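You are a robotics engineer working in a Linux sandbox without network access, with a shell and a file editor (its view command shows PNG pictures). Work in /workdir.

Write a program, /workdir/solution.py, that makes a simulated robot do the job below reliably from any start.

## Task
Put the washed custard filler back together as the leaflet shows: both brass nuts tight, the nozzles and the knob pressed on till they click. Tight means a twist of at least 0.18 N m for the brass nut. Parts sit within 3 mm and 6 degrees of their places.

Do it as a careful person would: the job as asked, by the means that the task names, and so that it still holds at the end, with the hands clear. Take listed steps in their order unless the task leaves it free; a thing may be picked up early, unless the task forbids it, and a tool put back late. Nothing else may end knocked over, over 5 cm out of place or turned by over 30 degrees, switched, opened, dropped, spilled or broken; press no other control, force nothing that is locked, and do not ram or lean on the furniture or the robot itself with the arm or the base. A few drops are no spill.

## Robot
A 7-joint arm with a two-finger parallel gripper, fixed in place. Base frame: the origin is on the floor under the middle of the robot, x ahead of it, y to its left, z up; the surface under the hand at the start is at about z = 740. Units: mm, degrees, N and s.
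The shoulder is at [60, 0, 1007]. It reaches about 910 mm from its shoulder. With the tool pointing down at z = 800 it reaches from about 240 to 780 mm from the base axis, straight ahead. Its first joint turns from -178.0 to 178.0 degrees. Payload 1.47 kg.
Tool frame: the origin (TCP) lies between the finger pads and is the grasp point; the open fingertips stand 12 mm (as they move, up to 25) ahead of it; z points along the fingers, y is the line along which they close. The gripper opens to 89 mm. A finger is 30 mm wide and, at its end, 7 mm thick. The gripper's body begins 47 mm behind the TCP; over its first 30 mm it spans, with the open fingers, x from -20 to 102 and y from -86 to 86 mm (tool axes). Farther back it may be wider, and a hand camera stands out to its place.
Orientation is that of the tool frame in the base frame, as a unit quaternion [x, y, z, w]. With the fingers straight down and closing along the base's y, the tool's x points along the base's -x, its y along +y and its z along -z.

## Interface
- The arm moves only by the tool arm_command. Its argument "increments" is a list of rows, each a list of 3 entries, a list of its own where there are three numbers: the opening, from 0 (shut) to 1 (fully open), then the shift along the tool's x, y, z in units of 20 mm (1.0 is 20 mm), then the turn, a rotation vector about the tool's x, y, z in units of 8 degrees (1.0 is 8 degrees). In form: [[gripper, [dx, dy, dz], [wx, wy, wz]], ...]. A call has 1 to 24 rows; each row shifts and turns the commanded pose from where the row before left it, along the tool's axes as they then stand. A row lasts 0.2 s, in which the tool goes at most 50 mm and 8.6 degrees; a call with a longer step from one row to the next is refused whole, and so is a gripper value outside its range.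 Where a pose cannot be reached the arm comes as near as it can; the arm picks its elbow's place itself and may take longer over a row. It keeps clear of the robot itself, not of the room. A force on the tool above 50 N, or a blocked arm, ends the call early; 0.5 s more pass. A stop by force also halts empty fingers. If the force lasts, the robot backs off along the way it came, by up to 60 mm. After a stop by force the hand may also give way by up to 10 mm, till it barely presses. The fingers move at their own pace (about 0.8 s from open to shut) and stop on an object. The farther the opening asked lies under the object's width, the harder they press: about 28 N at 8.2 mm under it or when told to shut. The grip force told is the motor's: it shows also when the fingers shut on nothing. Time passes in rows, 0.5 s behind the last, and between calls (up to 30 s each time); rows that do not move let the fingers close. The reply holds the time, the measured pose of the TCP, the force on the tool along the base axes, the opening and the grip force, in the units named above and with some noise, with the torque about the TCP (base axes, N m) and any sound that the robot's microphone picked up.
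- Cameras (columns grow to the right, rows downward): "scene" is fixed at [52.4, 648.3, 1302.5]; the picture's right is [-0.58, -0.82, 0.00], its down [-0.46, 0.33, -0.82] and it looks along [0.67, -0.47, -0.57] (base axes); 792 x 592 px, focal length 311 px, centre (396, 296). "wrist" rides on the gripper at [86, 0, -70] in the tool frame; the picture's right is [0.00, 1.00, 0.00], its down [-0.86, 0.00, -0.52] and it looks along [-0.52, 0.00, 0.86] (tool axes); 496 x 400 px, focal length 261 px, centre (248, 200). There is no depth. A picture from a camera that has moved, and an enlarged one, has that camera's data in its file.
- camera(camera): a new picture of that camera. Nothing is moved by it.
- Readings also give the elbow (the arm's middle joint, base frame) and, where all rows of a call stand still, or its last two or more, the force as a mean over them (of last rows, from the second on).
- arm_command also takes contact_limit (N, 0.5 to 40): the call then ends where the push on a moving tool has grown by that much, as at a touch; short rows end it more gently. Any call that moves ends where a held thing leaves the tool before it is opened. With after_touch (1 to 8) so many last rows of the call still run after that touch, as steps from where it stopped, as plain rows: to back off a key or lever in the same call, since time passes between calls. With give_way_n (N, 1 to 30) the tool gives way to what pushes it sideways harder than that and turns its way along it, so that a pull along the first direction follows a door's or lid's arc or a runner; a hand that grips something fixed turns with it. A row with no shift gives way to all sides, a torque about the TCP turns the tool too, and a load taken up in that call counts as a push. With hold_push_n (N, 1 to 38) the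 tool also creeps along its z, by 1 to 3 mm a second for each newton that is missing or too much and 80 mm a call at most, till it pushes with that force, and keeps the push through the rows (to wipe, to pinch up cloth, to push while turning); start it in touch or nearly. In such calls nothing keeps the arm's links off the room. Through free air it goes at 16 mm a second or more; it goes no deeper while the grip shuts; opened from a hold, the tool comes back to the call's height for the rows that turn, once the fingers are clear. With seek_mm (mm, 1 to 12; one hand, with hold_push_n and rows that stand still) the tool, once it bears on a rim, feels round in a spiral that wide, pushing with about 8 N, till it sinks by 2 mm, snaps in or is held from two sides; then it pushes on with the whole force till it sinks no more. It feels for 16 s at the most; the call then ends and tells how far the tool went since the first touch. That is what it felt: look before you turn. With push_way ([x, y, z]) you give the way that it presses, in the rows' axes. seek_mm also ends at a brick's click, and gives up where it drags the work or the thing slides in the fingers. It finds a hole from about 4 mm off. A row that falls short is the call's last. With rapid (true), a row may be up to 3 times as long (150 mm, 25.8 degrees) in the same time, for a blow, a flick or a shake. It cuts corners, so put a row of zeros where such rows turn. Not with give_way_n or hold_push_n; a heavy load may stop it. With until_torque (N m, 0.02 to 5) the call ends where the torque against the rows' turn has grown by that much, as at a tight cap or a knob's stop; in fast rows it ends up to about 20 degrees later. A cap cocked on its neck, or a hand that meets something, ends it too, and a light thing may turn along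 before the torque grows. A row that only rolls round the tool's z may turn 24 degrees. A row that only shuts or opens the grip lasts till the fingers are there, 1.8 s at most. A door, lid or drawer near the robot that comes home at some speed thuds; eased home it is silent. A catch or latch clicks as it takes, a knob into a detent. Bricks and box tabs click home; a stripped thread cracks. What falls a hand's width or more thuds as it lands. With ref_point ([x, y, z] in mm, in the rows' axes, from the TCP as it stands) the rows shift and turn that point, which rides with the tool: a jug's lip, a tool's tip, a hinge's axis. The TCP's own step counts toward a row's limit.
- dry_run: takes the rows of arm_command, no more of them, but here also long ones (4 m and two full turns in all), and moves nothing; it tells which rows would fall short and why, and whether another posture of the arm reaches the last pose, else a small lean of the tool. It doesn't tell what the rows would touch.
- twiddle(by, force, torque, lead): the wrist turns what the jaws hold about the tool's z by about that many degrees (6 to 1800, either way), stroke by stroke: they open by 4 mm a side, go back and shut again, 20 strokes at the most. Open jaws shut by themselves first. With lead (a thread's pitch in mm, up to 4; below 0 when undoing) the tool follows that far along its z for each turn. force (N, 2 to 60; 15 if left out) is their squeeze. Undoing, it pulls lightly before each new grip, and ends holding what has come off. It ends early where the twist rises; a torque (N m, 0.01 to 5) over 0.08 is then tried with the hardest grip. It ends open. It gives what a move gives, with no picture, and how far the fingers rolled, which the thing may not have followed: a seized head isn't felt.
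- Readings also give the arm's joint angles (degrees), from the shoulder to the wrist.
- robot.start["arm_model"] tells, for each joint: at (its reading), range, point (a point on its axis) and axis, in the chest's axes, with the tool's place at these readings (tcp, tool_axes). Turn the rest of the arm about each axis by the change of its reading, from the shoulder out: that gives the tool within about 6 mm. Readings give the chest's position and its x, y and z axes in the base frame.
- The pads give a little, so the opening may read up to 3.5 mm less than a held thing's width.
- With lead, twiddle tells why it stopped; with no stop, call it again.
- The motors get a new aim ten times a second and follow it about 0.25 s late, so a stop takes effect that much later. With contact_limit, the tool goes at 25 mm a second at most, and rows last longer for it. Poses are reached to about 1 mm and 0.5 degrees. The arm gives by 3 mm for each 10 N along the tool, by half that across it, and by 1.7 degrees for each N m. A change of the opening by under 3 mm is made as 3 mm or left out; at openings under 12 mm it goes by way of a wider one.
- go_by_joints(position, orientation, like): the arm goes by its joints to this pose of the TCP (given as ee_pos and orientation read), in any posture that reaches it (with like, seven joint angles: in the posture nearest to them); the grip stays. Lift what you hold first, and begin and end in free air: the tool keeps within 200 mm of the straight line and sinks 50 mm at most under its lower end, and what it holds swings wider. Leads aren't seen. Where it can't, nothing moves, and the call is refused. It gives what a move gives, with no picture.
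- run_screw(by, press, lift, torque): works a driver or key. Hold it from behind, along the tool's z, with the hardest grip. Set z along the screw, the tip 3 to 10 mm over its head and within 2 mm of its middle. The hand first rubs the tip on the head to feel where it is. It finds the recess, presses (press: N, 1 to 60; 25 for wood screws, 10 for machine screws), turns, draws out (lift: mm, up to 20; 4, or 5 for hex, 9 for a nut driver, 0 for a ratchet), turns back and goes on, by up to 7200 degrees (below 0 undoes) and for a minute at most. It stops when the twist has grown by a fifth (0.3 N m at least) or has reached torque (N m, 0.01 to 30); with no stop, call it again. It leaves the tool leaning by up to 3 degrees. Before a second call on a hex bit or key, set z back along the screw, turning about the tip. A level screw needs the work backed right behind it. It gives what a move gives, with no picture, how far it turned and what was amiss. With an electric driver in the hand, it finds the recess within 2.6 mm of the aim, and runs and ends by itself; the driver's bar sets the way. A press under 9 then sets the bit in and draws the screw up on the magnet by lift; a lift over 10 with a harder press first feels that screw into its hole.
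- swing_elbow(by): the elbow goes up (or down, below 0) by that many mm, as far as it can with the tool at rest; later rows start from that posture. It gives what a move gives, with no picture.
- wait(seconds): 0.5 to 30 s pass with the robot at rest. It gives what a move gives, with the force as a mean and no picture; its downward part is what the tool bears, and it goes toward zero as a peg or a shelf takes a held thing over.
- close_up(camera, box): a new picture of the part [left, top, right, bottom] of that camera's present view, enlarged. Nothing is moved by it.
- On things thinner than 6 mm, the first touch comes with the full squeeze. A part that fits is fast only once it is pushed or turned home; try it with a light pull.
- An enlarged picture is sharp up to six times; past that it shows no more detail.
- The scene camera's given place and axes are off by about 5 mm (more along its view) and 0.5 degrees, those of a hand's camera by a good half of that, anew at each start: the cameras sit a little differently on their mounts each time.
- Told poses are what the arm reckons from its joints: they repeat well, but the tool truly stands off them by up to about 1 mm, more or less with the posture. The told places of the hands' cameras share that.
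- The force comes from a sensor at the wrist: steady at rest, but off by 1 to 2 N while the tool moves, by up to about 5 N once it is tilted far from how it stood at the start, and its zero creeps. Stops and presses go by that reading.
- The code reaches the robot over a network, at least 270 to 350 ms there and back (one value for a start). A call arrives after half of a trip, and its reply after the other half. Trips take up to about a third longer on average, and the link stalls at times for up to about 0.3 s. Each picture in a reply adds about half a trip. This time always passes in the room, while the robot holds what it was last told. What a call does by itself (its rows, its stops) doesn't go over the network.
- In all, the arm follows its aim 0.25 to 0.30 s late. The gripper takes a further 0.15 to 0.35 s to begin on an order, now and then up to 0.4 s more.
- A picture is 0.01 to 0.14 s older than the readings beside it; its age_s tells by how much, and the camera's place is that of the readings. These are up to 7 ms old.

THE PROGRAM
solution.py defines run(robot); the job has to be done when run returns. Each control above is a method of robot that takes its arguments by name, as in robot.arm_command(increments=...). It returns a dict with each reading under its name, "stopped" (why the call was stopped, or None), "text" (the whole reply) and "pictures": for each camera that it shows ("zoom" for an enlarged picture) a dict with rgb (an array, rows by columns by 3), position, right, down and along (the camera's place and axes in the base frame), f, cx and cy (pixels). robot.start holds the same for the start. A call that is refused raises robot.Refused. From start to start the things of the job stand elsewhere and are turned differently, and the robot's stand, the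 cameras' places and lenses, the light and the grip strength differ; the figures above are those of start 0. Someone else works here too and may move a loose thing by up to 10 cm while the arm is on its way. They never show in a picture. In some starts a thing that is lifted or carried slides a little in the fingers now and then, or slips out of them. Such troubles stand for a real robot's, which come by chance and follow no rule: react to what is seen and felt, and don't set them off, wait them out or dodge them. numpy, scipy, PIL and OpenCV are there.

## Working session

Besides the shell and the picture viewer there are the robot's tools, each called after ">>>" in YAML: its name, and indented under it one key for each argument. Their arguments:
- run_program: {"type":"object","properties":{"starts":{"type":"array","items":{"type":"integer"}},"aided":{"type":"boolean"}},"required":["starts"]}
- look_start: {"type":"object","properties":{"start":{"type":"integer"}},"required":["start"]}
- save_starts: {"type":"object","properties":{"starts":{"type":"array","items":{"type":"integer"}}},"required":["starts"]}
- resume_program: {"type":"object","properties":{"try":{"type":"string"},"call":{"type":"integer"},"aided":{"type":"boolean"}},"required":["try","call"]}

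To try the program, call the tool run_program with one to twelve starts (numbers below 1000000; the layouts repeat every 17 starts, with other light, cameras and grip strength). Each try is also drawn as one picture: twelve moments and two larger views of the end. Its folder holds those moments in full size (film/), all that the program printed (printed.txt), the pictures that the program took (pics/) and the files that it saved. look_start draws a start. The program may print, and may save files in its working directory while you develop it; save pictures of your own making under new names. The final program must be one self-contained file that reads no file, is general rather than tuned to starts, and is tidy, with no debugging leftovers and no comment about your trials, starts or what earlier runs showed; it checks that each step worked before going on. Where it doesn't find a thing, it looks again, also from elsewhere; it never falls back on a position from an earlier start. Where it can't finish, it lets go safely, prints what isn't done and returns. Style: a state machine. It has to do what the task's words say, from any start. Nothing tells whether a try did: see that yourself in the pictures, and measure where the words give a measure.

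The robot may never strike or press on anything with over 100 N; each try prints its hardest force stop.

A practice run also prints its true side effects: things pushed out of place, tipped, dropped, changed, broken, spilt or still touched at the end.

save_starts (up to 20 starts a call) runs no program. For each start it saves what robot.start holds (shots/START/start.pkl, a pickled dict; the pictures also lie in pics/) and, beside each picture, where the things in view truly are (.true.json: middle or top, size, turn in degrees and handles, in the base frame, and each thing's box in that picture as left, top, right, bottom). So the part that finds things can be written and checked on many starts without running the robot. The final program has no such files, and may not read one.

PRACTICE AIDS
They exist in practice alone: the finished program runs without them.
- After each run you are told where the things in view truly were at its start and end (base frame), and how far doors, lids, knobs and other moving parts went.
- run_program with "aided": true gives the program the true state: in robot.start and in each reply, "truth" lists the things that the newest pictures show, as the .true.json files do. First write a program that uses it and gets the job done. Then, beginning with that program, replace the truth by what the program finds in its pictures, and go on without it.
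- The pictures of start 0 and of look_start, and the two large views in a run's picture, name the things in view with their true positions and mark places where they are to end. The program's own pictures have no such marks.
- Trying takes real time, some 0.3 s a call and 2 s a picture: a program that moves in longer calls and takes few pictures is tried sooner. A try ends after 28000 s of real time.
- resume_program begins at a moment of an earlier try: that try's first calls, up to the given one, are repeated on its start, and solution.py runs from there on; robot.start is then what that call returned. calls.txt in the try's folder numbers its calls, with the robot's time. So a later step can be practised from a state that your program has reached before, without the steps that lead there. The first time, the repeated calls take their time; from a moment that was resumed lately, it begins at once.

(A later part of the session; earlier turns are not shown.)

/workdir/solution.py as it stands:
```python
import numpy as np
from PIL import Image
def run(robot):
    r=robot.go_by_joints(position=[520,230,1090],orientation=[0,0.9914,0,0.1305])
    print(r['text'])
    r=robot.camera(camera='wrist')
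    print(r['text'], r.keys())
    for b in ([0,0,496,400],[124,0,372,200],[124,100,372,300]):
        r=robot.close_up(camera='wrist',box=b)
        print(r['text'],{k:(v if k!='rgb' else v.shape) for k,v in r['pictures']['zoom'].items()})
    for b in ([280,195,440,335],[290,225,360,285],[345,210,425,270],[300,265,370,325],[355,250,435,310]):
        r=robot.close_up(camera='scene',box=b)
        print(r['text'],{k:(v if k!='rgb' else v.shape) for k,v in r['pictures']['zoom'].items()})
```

```bash
cd /workdir; ls -R runs/002_start0; cat runs/002_start0/printed.txt | head -30; cat runs/002_start0/calls.txt; cat > tile.py <<'E'
import sys
from PIL import Image
def tile(files,out,cols=3,rot=False,scale=1):
    ims=[Image.open(f).convert('RGB') if isinstance(f,str) else f for f in files]
    if rot: ims=[i.rotate(180) for i in ims]
    if scale!=1: ims=[i.resize((int(i.width*scale),int(i.height*scale)),Image.LANCZOS) for i in ims]
    w=max(i.width for i in ims);h=max(i.height for i in ims)
    cols=min(cols,len(ims))
    W=Image.new('RGB',(w*cols,h*((len(ims)+cols-1)//cols)))
    for k,i in enumerate(ims): W.paste(i,(w*(k%cols),h*(k//cols)))
    W.save(out)
if __name__=='__main__':
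    a=sys.argv[1:]
    rot='-r' in a
    a=[x for x in a if x!='-r']
    sc=1
    if '-s' in a:
        i=a.index('-s'); sc=float(a[i+1]); del a[i:i+2]
    tile(a[2:],a[0],int(a[1]),rot,sc)
E
python3 tile.py pics/a.png 3 -r $(ls runs/002_start0/pics/*zoom*.png | head -3)
```

```text
runs/002_start0:
calls.txt
film
film.png
pics
printed.txt
solution.py

runs/002_start0/film:
00_0s.png
01_0s.png
02_0s.png
03_5s.png
04_5s.png
05_5s.png
06_5s.png
07_5s.png
08_5s.png
09_6s.png
10_6s.png
11_6s.png

runs/002_start0/pics:
000_scene.json
000_scene.png
000_wrist.json
000_wrist.png
002_wrist.json
002_wrist.png
003_zoom.json
003_zoom.png
004_zoom.json
004_zoom.png
005_zoom.json
005_zoom.png
006_zoom.json
006_zoom.png
007_zoom.json
007_zoom.png
008_zoom.json
008_zoom.png
009_zoom.json
009_zoom.png
011_zoom.json
011_zoom.png
clock: 1.5
ee_pos: [520.8, 229.1, 1090.4]
orientation: [0.002, 0.992, 0.0, 0.129]
contact_force: [0.3, -0.4, 0.1]
torque: [0.02, 0.05, 0.02]
gripper_width: 88.8
grasp_force: 0.1
joint angles: [76.4, -5.1, -44.8, 104.6, -12.2, 66.8, -144.9]
elbow: [98.9, 2.1, 1302.0]
chest position: [-0.0, 0.2, 1007.0]
chest axes: [[1.0, 0.0001, 0.0], [-0.0001, 1.0, 0.0001], [0.0, -0.0001, 1.0]]
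taken dict_keys(['stopped', 'text', 'taken', 'truth', 'pictures'])
1.00 times; it has an f, cx and cy of its own {'position': array([ 418. ,  230.2, 1136.1]), 'right': array([-6.0e-04,  1.0e+00, -1.1e-03]), 'down': array([0.6923, 0.0011, 0.7216]), 'along': array([ 7.216e-01, -3.000e-04, -6.923e-01]), 'f': 260.9, 'cx': 248.0, 'cy': 200.0, 'age_s': 0.098, 'rgb': (400, 496, 3)}
2.00 times; it has an f, cx and cy of its own {'position': array([ 418. ,  230.1, 1136.2]), 'right': array([-6.e-04,  1.e+00, -9.e-04]), 'down': array([0.6924, 0.001 , 0.7215]), 'along': array([ 7.216e-01, -2.000e-04, -6.924e-01]), 'f': 521.9, 'cx': 248.0, 'cy': 400.0, 'age_s': 0.065, 'rgb': (400, 496, 3)}
2.00 times; it has an f, cx and cy of its own {'position': array([ 418. ,  230.2, 1136.2]), 'right': array([-5.e-04,  1.e+00, -1.e-03]), 'down': array([0.6924, 0.001 , 0.7216]), 'along': array([ 7.216e-01, -3.000e-04, -6.924e-01]), 'f': 521.9, 'cx': 248.0, 'cy': 200.0, 'age_s': 0.087, 'rgb': (400, 496, 3)}
4.23 times; it has an f, cx and cy of its own {'position': array([  52.4,  648.3, 1302.5]), 'right': array([-0.5768, -0.8169,  0.    ]), 'down': array([-0.4639,  0.3276, -0.8231]), 'along': array([ 0.6724, -0.4748, -0.5679]), 'f': 1315.1, 'cx': 548.2, 'cy': 427.1, 'age_s': 0.092, 'rgb': (592, 792, 3)}
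9.87 times; it has an f, cx and cy of its own {'position': array([  52.4,  648.3, 1302.5]), 'right': array([-0.5768, -0.8169,  0.    ]), 'down': array([-0.4639,  0.3276, -0.8231]), 'along': array([ 0.6724, -0.4748, -0.5679]), 'f': 3068.6, 'cx': 1096.5, 'cy': 700.5, 'age_s': 0.08, 'rgb': (592, 792, 3)}
9.87 times; it has an f, cx and cy of its own {'position': array([  52.4,  648.3, 1302.5]), 'right': array([-0.5768, -0.8169,  0.    ]), 'down': array([-0.4639,  0.3276, -0.8231]), 'along': array([ 0.6724, -0.4748, -0.5679]), 'f': 3068.6, 'cx': 504.5, 'cy': 848.5, 'age_s': 0.068, 'rgb': (592, 792, 3)}
9.87 times; it has an f, cx and cy of its own {'position': array([  52.4,  648.3, 1302.5]), 'right': array([-0.5768, -0.8169,  0.    ]), 'down': array([-0.4639,  0.3276, -0.8231]), 'along': array([ 0.6724, -0.4748, -0.5679]), 'f': 3068.6, 'cx': 997.9, 'cy': 305.9, 'age_s': 0.099, 'rgb': (592, 792, 3)}
9.87 times; it has an f, cx and cy of its own {'position': array([  52.4,  648.3, 1302.5]), 'right': array([-0.5768, -0.8169,  0.    ]), 'down': array([-0.4639,  0.3276, -0.8231]), 'along': array([ 0.6724, -0.4748, -0.5679]), 'f': 3068.6, 'cx': 405.9, 'cy': 453.9, 'age_s': 0.087, 'rgb': (592, 792, 3)}
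1 1.5 s go_by_joints
2 1.8 s camera
3 2.3 s close_up
4 2.8 s close_up
5 3.3 s close_up
6 3.8 s close_up
7 4.4 s close_up
8 4.9 s close_up
9 5.4 s close_up
10 5.9 s close_up
```

View /workdir/pics/a.png

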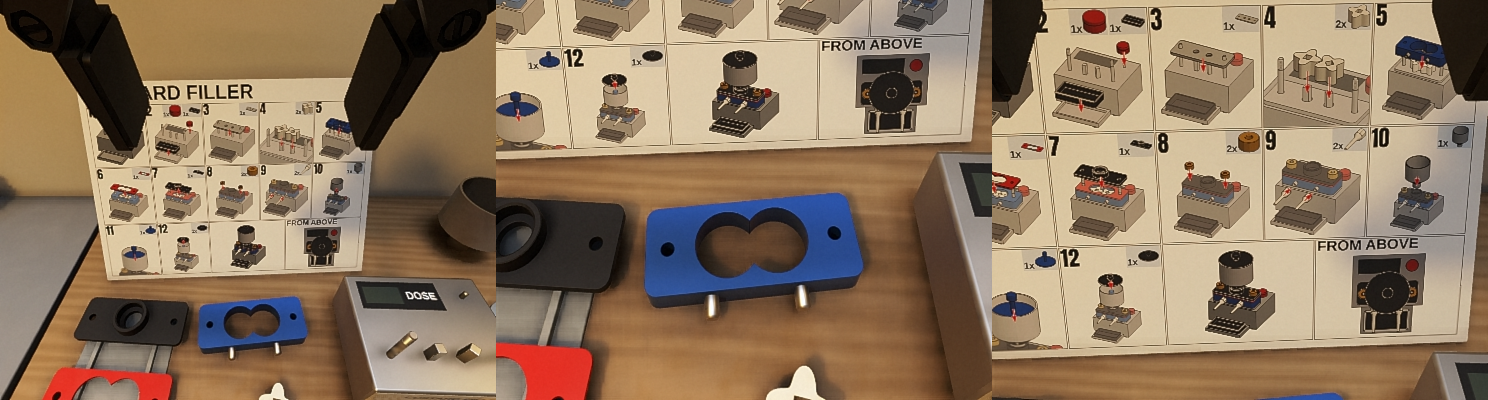

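View /workdir/runs/002_start0/film.png

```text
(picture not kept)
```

```bash
cd /workdir; mkdir -p dev; cat > dev/lib0.py <<'E'
import numpy as np, json, pickle
from scipy.spatial.transform import Rotation as Rot
def down(yaw=0,pitch=0):
    return (Rot.from_euler('z',yaw,degrees=True)*Rot.from_euler('y',180-pitch,degrees=True))
def proj(p,P):
    d=np.asarray(P,float)-p['position']
    return np.array([p['cx']+p['f']*d@p['right']/(d@p['along']),p['cy']+p['f']*d@p['down']/(d@p['along'])])
def zoom(robot,pic,P,size):
    c=proj(pic,P); d=(np.asarray(P)-pic['position'])@pic['along']
    h=size/d*pic['f']/2; w=h*1.24
    return robot.close_up(camera='wrist',box=[float(max(0,c[0]-w)),float(max(0,c[1]-h)),float(min(496,c[0]+w)),float(min(400,c[1]+h))])
def cam_to(robot,C,yaw=0,pitch=0):
    R=down(yaw,pitch)
    p=np.asarray(C,float)-R.apply([86,0,-70])
    robot.go_by_joints(position=p.tolist(),orientation=R.as_quat().tolist())
    robot.wait(seconds=0.5)
    return robot.camera(camera='wrist')['pictures']['wrist']
E
cat dev/lib0.py - > solution.py <<'E'
def run(robot):
    r=robot.go_by_joints(position=[520,230,1090],orientation=[0,0.9914,0,0.1305])
    robot.wait(seconds=0.5)
    for cx,cy in [(180,135),(230,135),(285,135),(337,135),(125,195),(175,195),(230,195),(285,190),(335,190),(130,248),(180,248),(245,247),(318,243)]:
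        x=496-cx;y=400-cy
        robot.close_up(camera='wrist',box=[x-41,y-33,x+41,y+33])
    T=robot.start['truth']
    print(T)
    if isinstance(T,dict): T=T['things']
    seen=set()
    for t in T:
        if t['name'] in seen: continue
        seen.add(t['name'])
        c=np.array(t['centre']); s=max(t['size'])
        try:
            pic=cam_to(robot,[c[0]-30,c[1],1020],0,-10)
            zoom(robot,pic,c,s*1.15)
            pic=cam_to(robot,[c[0]-260,c[1],1000],0,10)
            zoom(robot,pic,c,s*1.25)
        except robot.Refused as e: print(t['name'],e)
E
```

```text
(no output)
```

>>> run_program:
  starts: [0]
  aided: true

```text
start 0: the program ran to its end; ended at 121 s after 98 calls; force stops 0; side effects: none; picture: runs/003_start0/film.png
truly, at the start (base frame, mm): custard filler base middle [501.0, 19.0, 809.0], turned -92.0 degrees; wear plate middle [388.0, 401.0, 756.0], turned -93.0 degrees; pump gasket middle [478.0, 396.0, 755.0], turned -93.0 degrees; pump cover middle [568.0, 391.0, 765.0], turned -93.0 degrees; pump housing middle [558.0, 224.0, 752.0], turned -85.0 degrees; lobe rotor middle [361.0, 251.0, 751.0], turned 105.0 degrees; lobe rotor middle [473.0, 197.0, 751.0], turned 168.0 degrees; hopper middle [712.0, -157.0, 800.0], turned 28.0 degrees; follower plate middle [598.0, -330.0, 769.0], turned -77.0 degrees; hopper lid middle [389.0, -374.0, 757.0], turned -37.0 degrees; drip tray middle [428.0, -232.0, 750.0], turned -3.0 degrees; brass nut middle [348.0, 184.0, 747.0], turned 75.0 degrees; filling nozzle middle [356.0, -109.0, 747.0], turned -83.0 degrees; brass nut middle [352.0, 40.0, 747.0], turned 51.0 degrees; filling nozzle middle [363.0, -152.0, 747.0], turned -94.0 degrees; dose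 knob middle [478.0, -109.0, 749.0], turned 13.0 degrees
truly, at the end (base frame, mm): custard filler base middle [501.0, 19.0, 809.0], turned -92.0 degrees; wear plate middle [388.0, 401.0, 756.0], turned -93.0 degrees; pump gasket middle [478.0, 396.0, 755.0], turned -93.0 degrees; pump cover middle [568.0, 391.0, 765.0], turned -93.0 degrees; pump housing middle [558.0, 224.0, 752.0], turned -85.0 degrees; lobe rotor middle [361.0, 251.0, 751.0], turned 105.0 degrees; lobe rotor middle [473.0, 197.0, 751.0], turned 168.0 degrees; hopper middle [712.0, -157.0, 800.0], turned 28.0 degrees; follower plate middle [598.0, -330.0, 769.0], turned -77.0 degrees; hopper lid middle [389.0, -374.0, 757.0], turned -37.0 degrees; drip tray middle [428.0, -232.0, 750.0], turned -3.0 degrees; brass nut middle [348.0, 184.0, 747.0], turned 75.0 degrees; filling nozzle middle [356.0, -109.0, 747.0], turned -83.0 degrees; brass nut middle [352.0, 40.0, 747.0], turned 51.0 degrees; filling nozzle middle [363.0, -152.0, 747.0], turned -94.0 degrees; dose knob middle [478.0, -109.0, 749.0], turned 13.0 degrees
[{'name': 'custard filler base', 'centre': [501.0, 19.0, 809.0], 'size': [170.0, 200.0, 138.0], 'yaw': -92.0, 'tilt': 0, 'foot_top_z': [740.0, 878.0]}, {'name': 'wear plate', 'centre': [388.0, 401.0, 756.0], 'size': [146.0, 58.0, 6.0], 'yaw': -93.0, 'tilt': 0, 'foot_top_z': [753.0, 759.0]}, {'name': 'pump gasket', 'centre': [478.0, 396.0, 755.0], 'size': [146.0, 58.0, 4.0], 'yaw': -93.0, 'tilt': 0, 'foot_top_z': [753.0, 757.0]}, {'name': 'pump cover', 'centre': [568.0, 391.0, 765.0], 'size': [146.0, 58.0, 24.0], 'yaw': -93.0, 'tilt': 0, 'foot_top_z': [753.0, 777.0]}, {'name': 'pump housing', 'centre': [558.0, 224.0, 752.0], 'size': [146.0, 24.0, 71.0], 'yaw': -85.0, 'tilt': 90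, 'foot_top_z': [740.0, 764.0]}, {'name': 'lobe rotor', 'centre': [361.0, 251.0, 751.0], 'size': [41.0, 41.0, 22.0], 'yaw': 105.0, 'tilt': 0, 'foot_top_z': [740.0, 762.0]}, {'name': 'lobe rotor', 'centre': [473.0, 197.0, 751.0], 'size': [41.0, 41.0, 22.0], 'yaw': 168.0, 'tilt': 0, 'foot_top_z': [740.0, 762.0]}, {'name': 'hopper', 'centre': [712.0, -157.0, 800.0], 'size': [104.0, 104.0, 120.0], 'yaw': 28.0, 'tilt': 0, 'foot_top_z': [740.0, 860.0]}, {'name': 'follower plate', 'centre': [598.0, -330.0, 769.0], 'size': [95.0, 95.0, 58.0], 'yaw': -77.0, 'tilt': 0, 'foot_top_z': [740.0, 798.0]}, {'name': 'hopper lid', 'centre': [389.0, -374.0, 757.0], 'size': [108.0, 108.0, 34.0], 'yaw': -37.0, 'tilt': 0, 'foot_top_z': [740.0, 774.0]}, {'name': 'drip tray', 'centre': [428.0, -232.0, 750.0], 'size': [110.0, 56.0, 20.0], 'yaw': -3.0, 'tilt': 0, 'foot_top_z': [740.0, 760.0]}, {'name': 'brass nut', 'centre': [348.0, 184.0, 747.0], 'size': [26.0, 26.0, 14.0], 'yaw': 75.0, 'tilt': 0, 'foot_top_z': [740.0, 754.0]}, {'name': 'filling nozzle', 'centre': [356.0, -109.0, 747.0], 'size': [18.0, 18.0, 72.0], 'yaw': -83.0, 'tilt': 96, 'foot_top_z': [734.0, 759.0]}, {'name': 'brass nut', 'centre': [352.0, 40.0, 747.0], 'size': [26.0, 26.0, 14.0], 'yaw': 51.0, 'tilt': 0, 'foot_top_z': [740.0, 754.0]}, {'name': 'filling nozzle', 'centre': [363.0, -152.0, 747.0], 'size': [18.0, 18.0, 72.0], 'yaw': -94.0, 'tilt': 96, 'foot_top_z': [734.0, 759.0]}, {'name': 'dose knob', 'centre': [478.0, -109.0, 749.0], 'size': [30.0, 30.0, 18.0], 'yaw': 13.0, 'tilt': 0, 'foot_top_z': [740.0, 758.0]}]
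pump cover it found no way there; nothing moved
hopper it found no way there; nothing moved
follower plate it found no way there; nothing moved
```

```bash
cd /workdir; Z=$(ls runs/003_start0/pics/*zoom*.png); echo $Z | wc -w; python3 tile.py pics/a.png 4 -r $(echo "$Z" | head -13); python3 tile.py pics/b.png 4 -r $(echo "$Z" | tail -n +14 | head -12);python3 tile.py pics/c.png 4 -r $(echo "$Z" | tail -n +26)
```

```text
33
```

View /workdir/pics/a.png

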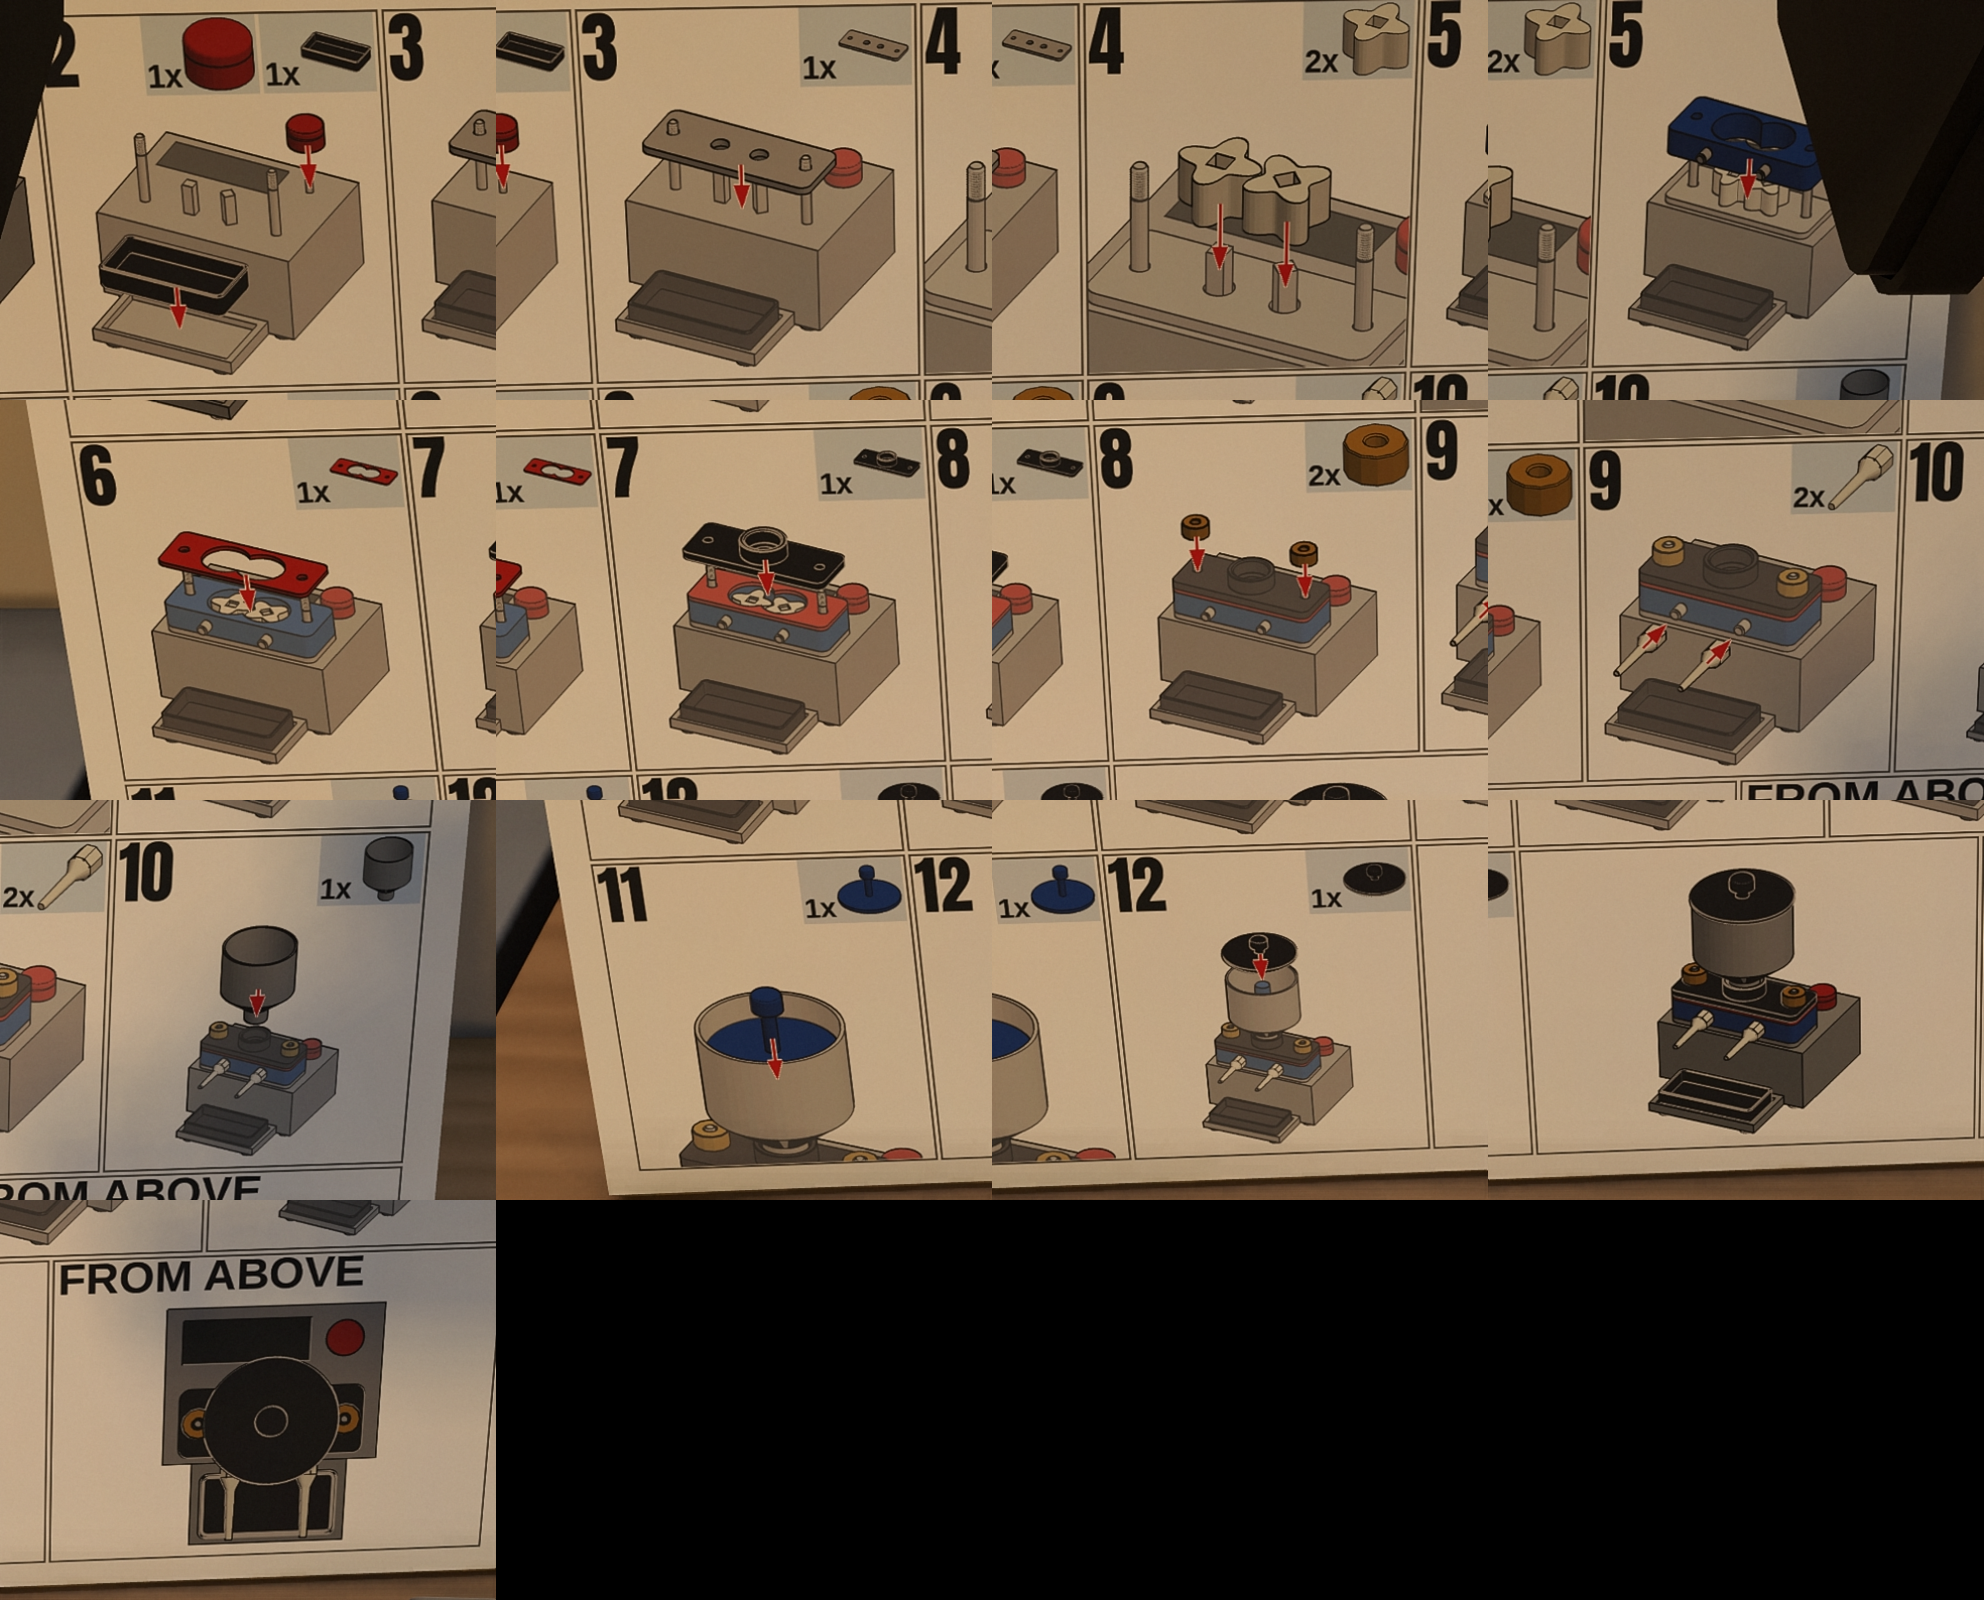

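View /workdir/pics/b.png

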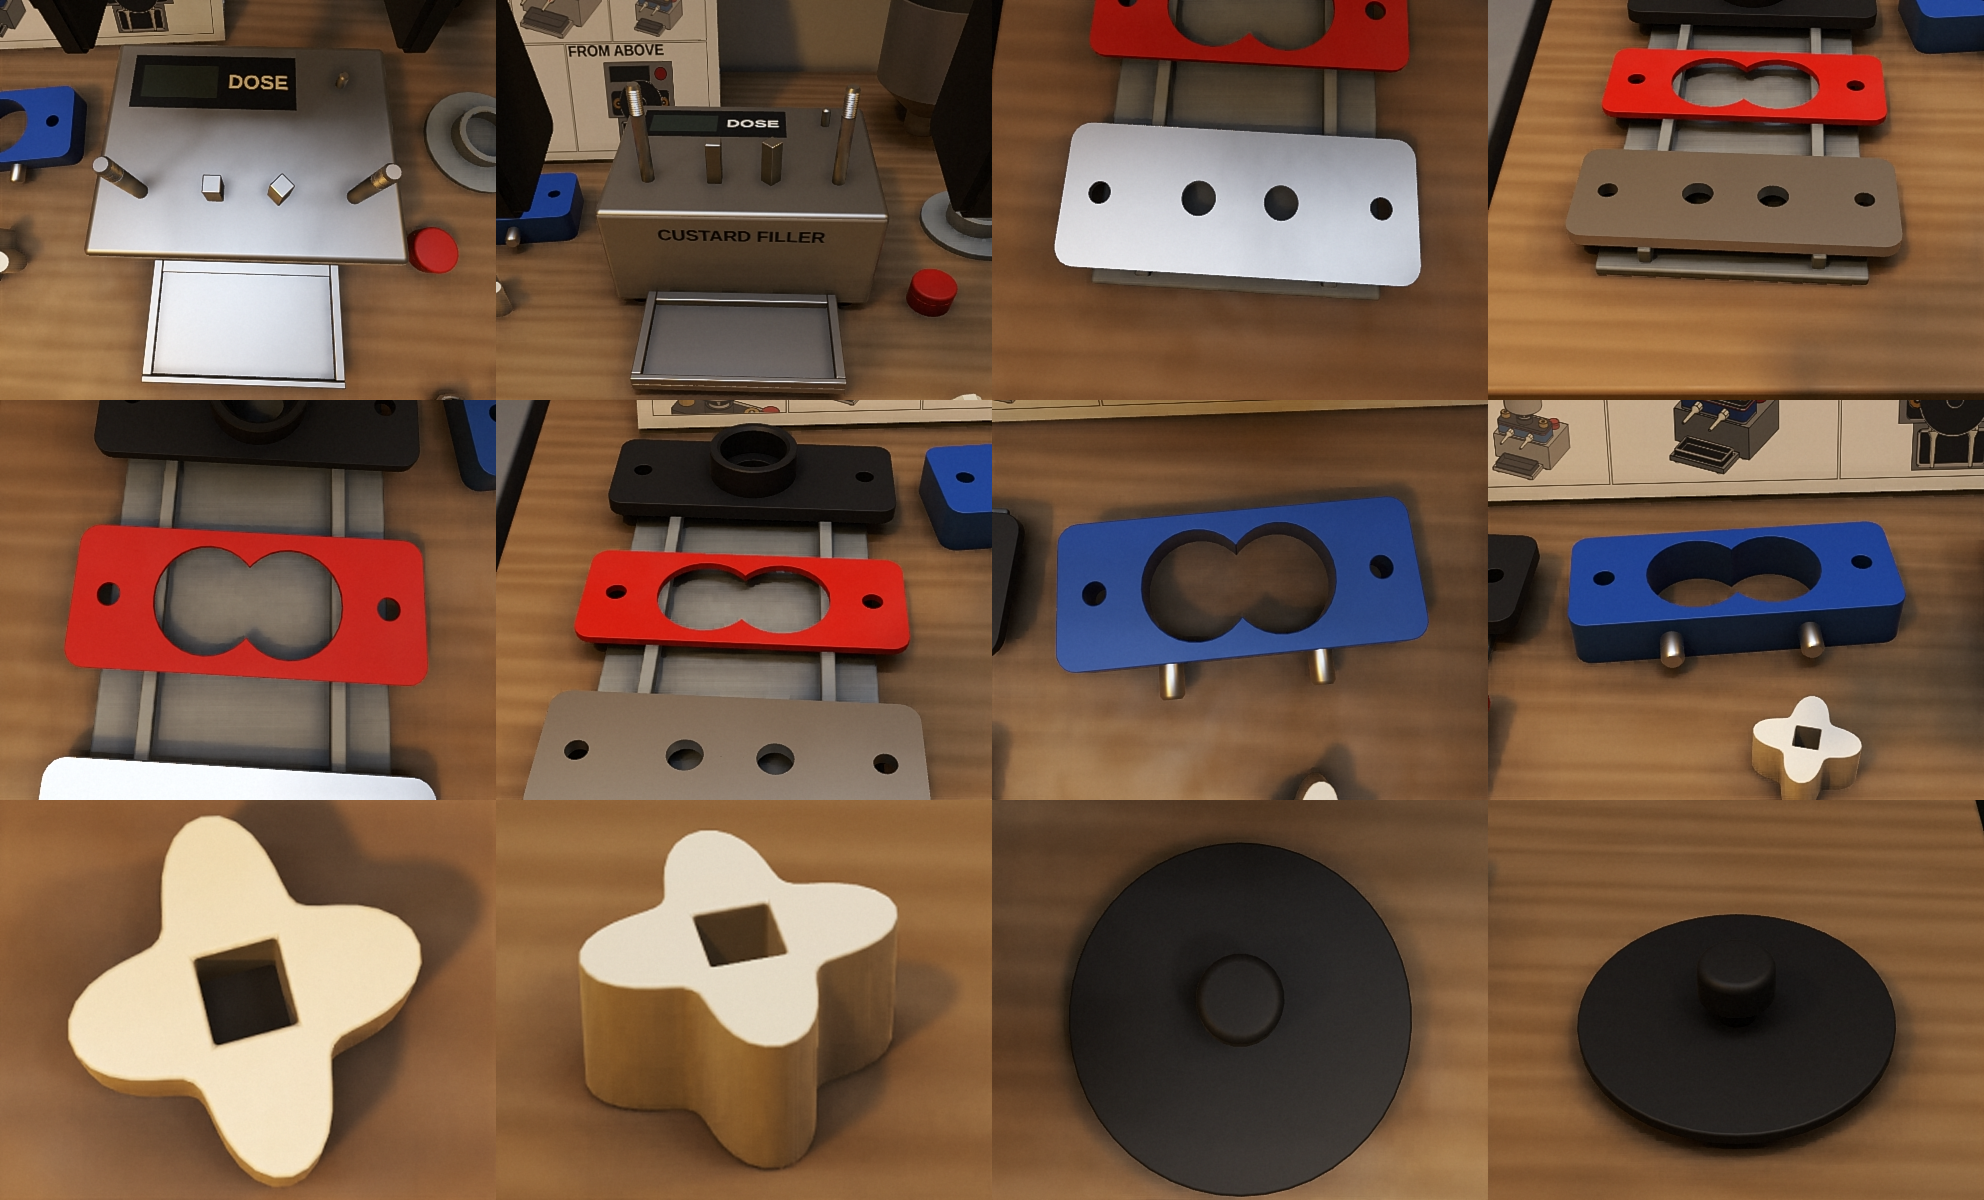

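View /workdir/pics/c.png

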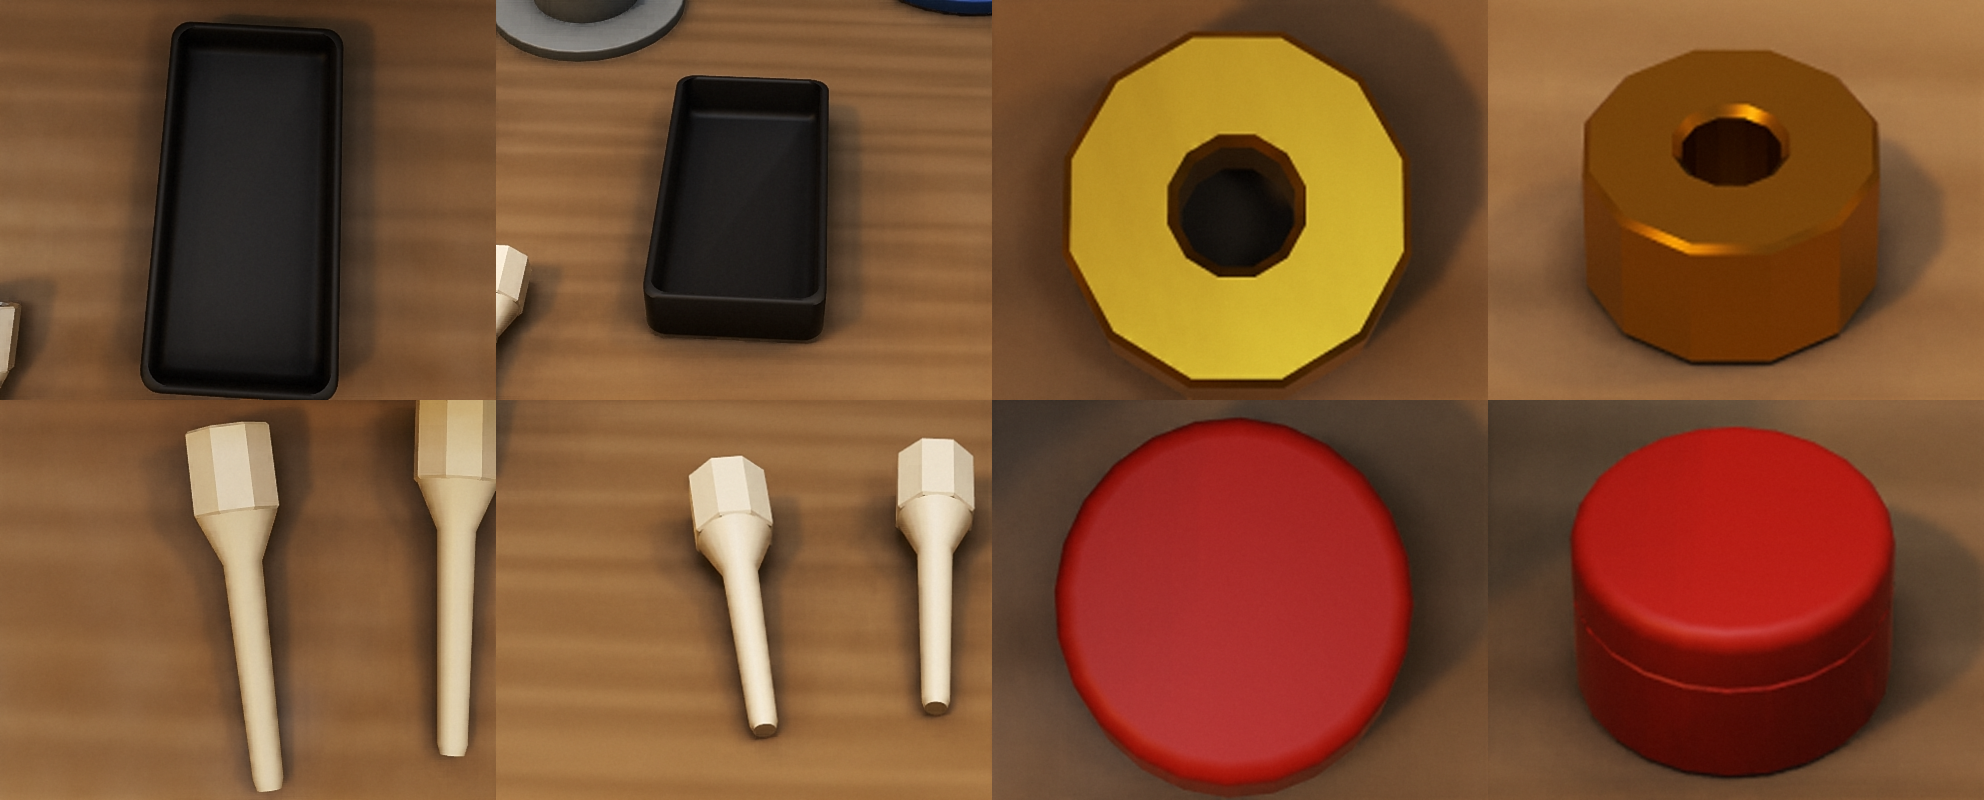

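```bash
cd /workdir; cat >> dev/lib0.py <<'E'
import time, os
class A:
    def __init__(s,robot):
        s.r=robot; s.take(robot.start); s.g=1.0
    def take(s,r):
        s.last=r; s.p=np.array(r['ee_pos']); s.R=Rot.from_quat(r['orientation']); return r
    def move(s,p,R=None,g=None,step=40,hold=0,**kw):
        R=s.R if R is None else R
        if g is not None: s.g=g
        p=np.asarray(p,float); w=(s.R.inv()*R).as_rotvec(degrees=True)
        n=int(max(1,np.ceil(np.linalg.norm(p-s.p)/step),np.ceil(np.linalg.norm(w)/8.3)))
        rows=[]
        for i in range(n):
            Ri=s.R*Rot.from_rotvec(w*i/n,degrees=True)
            rows.append([s.g,(Ri.inv().apply((p-s.p)/n)/20).tolist(),(w/n/8).tolist()])
        rows+=[[s.g,[0,0,0],[0,0,0]]]*hold
        return s.take(s.r.arm_command(increments=rows,**kw))
    def joints(s,p,R,like=None):
        kw={} if like is None else {'like':like}
        return s.take(s.r.go_by_joints(position=list(map(float,p)),orientation=R.as_quat().tolist(),**kw))
    def show(s,tag=''):
        r=s.last; print(tag,r['clock'],r['ee_pos'],r['orientation'],r['contact_force'],r['torque'],r['gripper_width'],r['grasp_force'],r['joint angles'],r['stopped'])
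E
cat dev/lib0.py - > solution.py <<'E'
def run(robot):
    t0=time.time()
    print(os.getcwd(), os.cpu_count(), os.path.exists('/workdir/dev'))
    a=A(robot); D=[]
    def snap(tag,box=None,cam='wrist'):
        r=robot.camera(camera=cam) if box is None else robot.close_up(camera=cam,box=box)
        p=list(r['pictures'].values())[0]; p=dict(p); p.update(tag=tag,p=a.p,q=a.R.as_quat(),w=a.last['gripper_width']); D.append(p); return p
    def zs(tag,pic,P,size):
        r=zoom(robot,pic,P,size); p=dict(r['pictures']['zoom']); p.update(tag=tag,p=a.p,q=a.R.as_quat(),w=a.last['gripper_width']); D.append(p)
    a.joints([510,20,940],down(180),like=[0,0,0,90,0,90,0]); a.show('j')
    r=a.move(a.p,hold=2); a.show('still'); print(r.keys(), r['pictures'].keys(), r['text'])
    for k in range(3):
        a.move([510,20,940],down(180)); a.show('fix')
    for yaw in (180,270,320,180,90,40):
        a.move([510,20,940],down(yaw)); a.show('yaw')
        a.take(robot.wait(seconds=0.5)); a.show('wait')
        pic=snap('base'); zs('base',pic,[510,20,840],120)
    print('t',time.time()-t0)
    a.move([400,130,900],down(90)); a.show()
    a.move([400,120,800],down(145)); a.show()
    for g in (1,0.8,0.65,0.45,0.3,0.2,0.0):
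        a.move([400,120,775],down(145),g=g,hold=5); a.show('g')
        snap('finger')
        if g in (1,0.45,0):
            c=proj(robot.start['pictures']['scene'],a.p+[0,0,60])
            snap('fingerside',[c[0]-66,c[1]-49,c[0]+66,c[1]+49],'scene')
        r=a.move([400,120,745],down(145),step=1.5,contact_limit=3); a.show('touch')
        a.take(robot.wait(seconds=0.5)); a.show('wait')
        a.move([400,120,775],down(145))
    print(r['text'])
    a.move([400,120,850],down(55),g=1)
    c=proj(robot.start['pictures']['scene'],a.p+[0,0,80])
    snap('fingerside',[c[0]-99,c[1]-74,c[0]+99,c[1]+74],'scene')
    print('t',time.time()-t0)
    pickle.dump(D,open('d.pkl','wb'))
E
```

```text
(no output)
```

>>> run_program:
  starts: [0]

```text
start 0: the program ran to its end; ended at 105 s after 71 calls; force stops 0; side effects: none; picture: runs/004_start0/film.png
truly, at the start (base frame, mm): custard filler base middle [501.0, 19.0, 809.0], turned -92.0 degrees; wear plate middle [388.0, 401.0, 756.0], turned -93.0 degrees; pump gasket middle [478.0, 396.0, 755.0], turned -93.0 degrees; pump cover middle [568.0, 391.0, 765.0], turned -93.0 degrees; pump housing middle [558.0, 224.0, 752.0], turned -85.0 degrees; lobe rotor middle [361.0, 251.0, 751.0], turned 105.0 degrees; lobe rotor middle [473.0, 197.0, 751.0], turned 168.0 degrees; hopper middle [712.0, -157.0, 800.0], turned 28.0 degrees; follower plate middle [598.0, -330.0, 769.0], turned -77.0 degrees; hopper lid middle [389.0, -374.0, 757.0], turned -37.0 degrees; drip tray middle [428.0, -232.0, 750.0], turned -3.0 degrees; brass nut middle [348.0, 184.0, 747.0], turned 75.0 degrees; filling nozzle middle [356.0, -109.0, 747.0], turned -83.0 degrees; brass nut middle [352.0, 40.0, 747.0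], turned 51.0 degrees; filling nozzle middle [363.0, -152.0, 747.0], turned -94.0 degrees; dose knob middle [478.0, -109.0, 749.0], turned 13.0 degrees
truly, at the end (base frame, mm): custard filler base middle [501.0, 19.0, 809.0], turned -92.0 degrees; wear plate middle [388.0, 401.0, 756.0], turned -93.0 degrees; pump gasket middle [478.0, 396.0, 755.0], turned -93.0 degrees; pump cover middle [568.0, 391.0, 765.0], turned -93.0 degrees; pump housing middle [558.0, 224.0, 752.0], turned -85.0 degrees; lobe rotor middle [361.0, 251.0, 751.0], turned 105.0 degrees; lobe rotor middle [473.0, 197.0, 751.0], turned 168.0 degrees; hopper middle [712.0, -157.0, 800.0], turned 28.0 degrees; follower plate middle [598.0, -330.0, 769.0], turned -77.0 degrees; hopper lid middle [389.0, -374.0, 757.0], turned -37.0 degrees; drip tray middle [428.0, -232.0, 750.0], turned -3.0 degrees; brass nut middle [348.0, 184.0, 747.0], turned 75.0 degrees; filling nozzle middle [356.0, -109.0, 747.0], turned -83.0 degrees; brass nut middle [352.0, 40.0, 747.0], turned 51.0 degrees; filling nozzle middle [363.0, -152.0, 747.0], turned -94.0 degrees; dose knob middle [478.0, -109.0, 749.0], turned 13.0 degrees
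0.2, 0.0, 0.2] [-0.01, 0.03, 0.0] 40.0 0.1 [22.8, 4.9, -3.3, 151.6, 1.1, 23.6, 53.4] None
g 80.2 [400.1, 120.4, 775.6] [0.954, -0.3, -0.002, 0.0] [0.2, 0.0, -0.2] [-0.01, 0.02, -0.01] 26.8 0.1 [22.9, 2.7, -3.4, 151.4, 0.8, 25.9, 53.8] None
touch 83.3 [400.3, 120.6, 765.1] [0.954, -0.3, -0.002, 0.0] [-0.3, -0.1, 0.5] [-0.01, -0.01, 0.01] 26.8 0.0 [22.9, 4.8, -3.3, 151.5, 1.1, 23.8, 53.5] stopped in row 9: the force on the tool changed by as much as was asked; the commanded pose now lies on the row's line, as far along as the tool got
wait 84.7 [400.4, 120.6, 765.1] [0.954, -0.3, -0.002, 0.0] [-0.2, -0.1, 0.1] [-0.01, -0.02, 0.0] 26.8 0.0 [22.9, 4.8, -3.3, 151.5, 1.1, 23.8, 53.5] None
g 87.8 [400.2, 120.3, 774.7] [0.954, -0.3, -0.002, -0.001] [0.2, -0.1, -0.1] [-0.01, 0.03, -0.01] 18.0 0.1 [22.8, 2.9, -3.4, 151.4, 0.8, 25.8, 53.7] None
touch 90.8 [400.5, 120.4, 765.3] [0.954, -0.3, -0.002, -0.001] [0.0, 0.2, 0.1] [-0.03, 0.01, 0.01] 18.0 0.2 [22.8, 4.8, -3.3, 151.5, 1.1, 23.9, 53.5] stopped in row 8: the force on the tool changed by as much as was asked; the commanded pose now lies on the row's line, as far along as the tool got
wait 92.2 [400.5, 120.4, 765.3] [0.954, -0.3, -0.002, -0.001] [0.2, 0.1, -0.2] [-0.04, 0.02, 0.01] 18.0 0.1 [22.8, 4.8, -3.3, 151.5, 1.1, 23.9, 53.4] None
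g 95.3 [400.2, 120.0, 774.9] [0.953, -0.304, -0.002, -0.001] [0.0, 0.0, -0.1] [-0.01, 0.01, -0.01] 0.0 22.2 [22.8, 2.9, -3.4, 151.4, 0.8, 25.8, 54.2] None
touch 99.1 [400.4, 120.2, 764.5] [0.954, -0.3, 0.002, 0.001] [0.0, 0.1, 0.3] [-0.01, -0.02, 0.01] 0.0 22.8 [23.0, 4.9, -3.3, 151.7, 0.2, 23.4, 54.4] stopped in row 9: the force on the tool changed by as much as was asked; the commanded pose now lies on the row's line, as far along as the tool got
wait 100.4 [400.3, 120.1, 764.5] [0.954, -0.3, 0.002, 0.001] [-0.1, 0.2, 0.2] [-0.02, 0.0, 0.01] 0.0 22.8 [23.0, 4.9, -3.3, 151.7, 0.1, 23.4, 54.4] None
clock: 99.1
ee_pos: [400.4, 120.2, 764.5]
orientation: [0.954, -0.3, 0.002, 0.001]
contact_force: [0.0, 0.1, 0.3]
torque: [-0.01, -0.02, 0.01]
gripper_width: 0.0
grasp_force: 22.8
joint angles: [23.0, 4.9, -3.3, 151.7, 0.2, 23.4, 54.4]
elbow: [132.0, 26.9, 1294.0]
joints allow a turn about the tool's z of: [120.0, -230.0]
chest position: [-0.1, 0.2, 1007.0]
chest axes: [[1.0, 0.0, 0.0], [0.0, 1.0, 0.0], [0.0, 0.0, 1.0]]
stopped in row 9: the force on the tool changed by as much as was asked; the commanded pose now lies on the row's line, as far along as the tool got
t 107.84547686576843
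```

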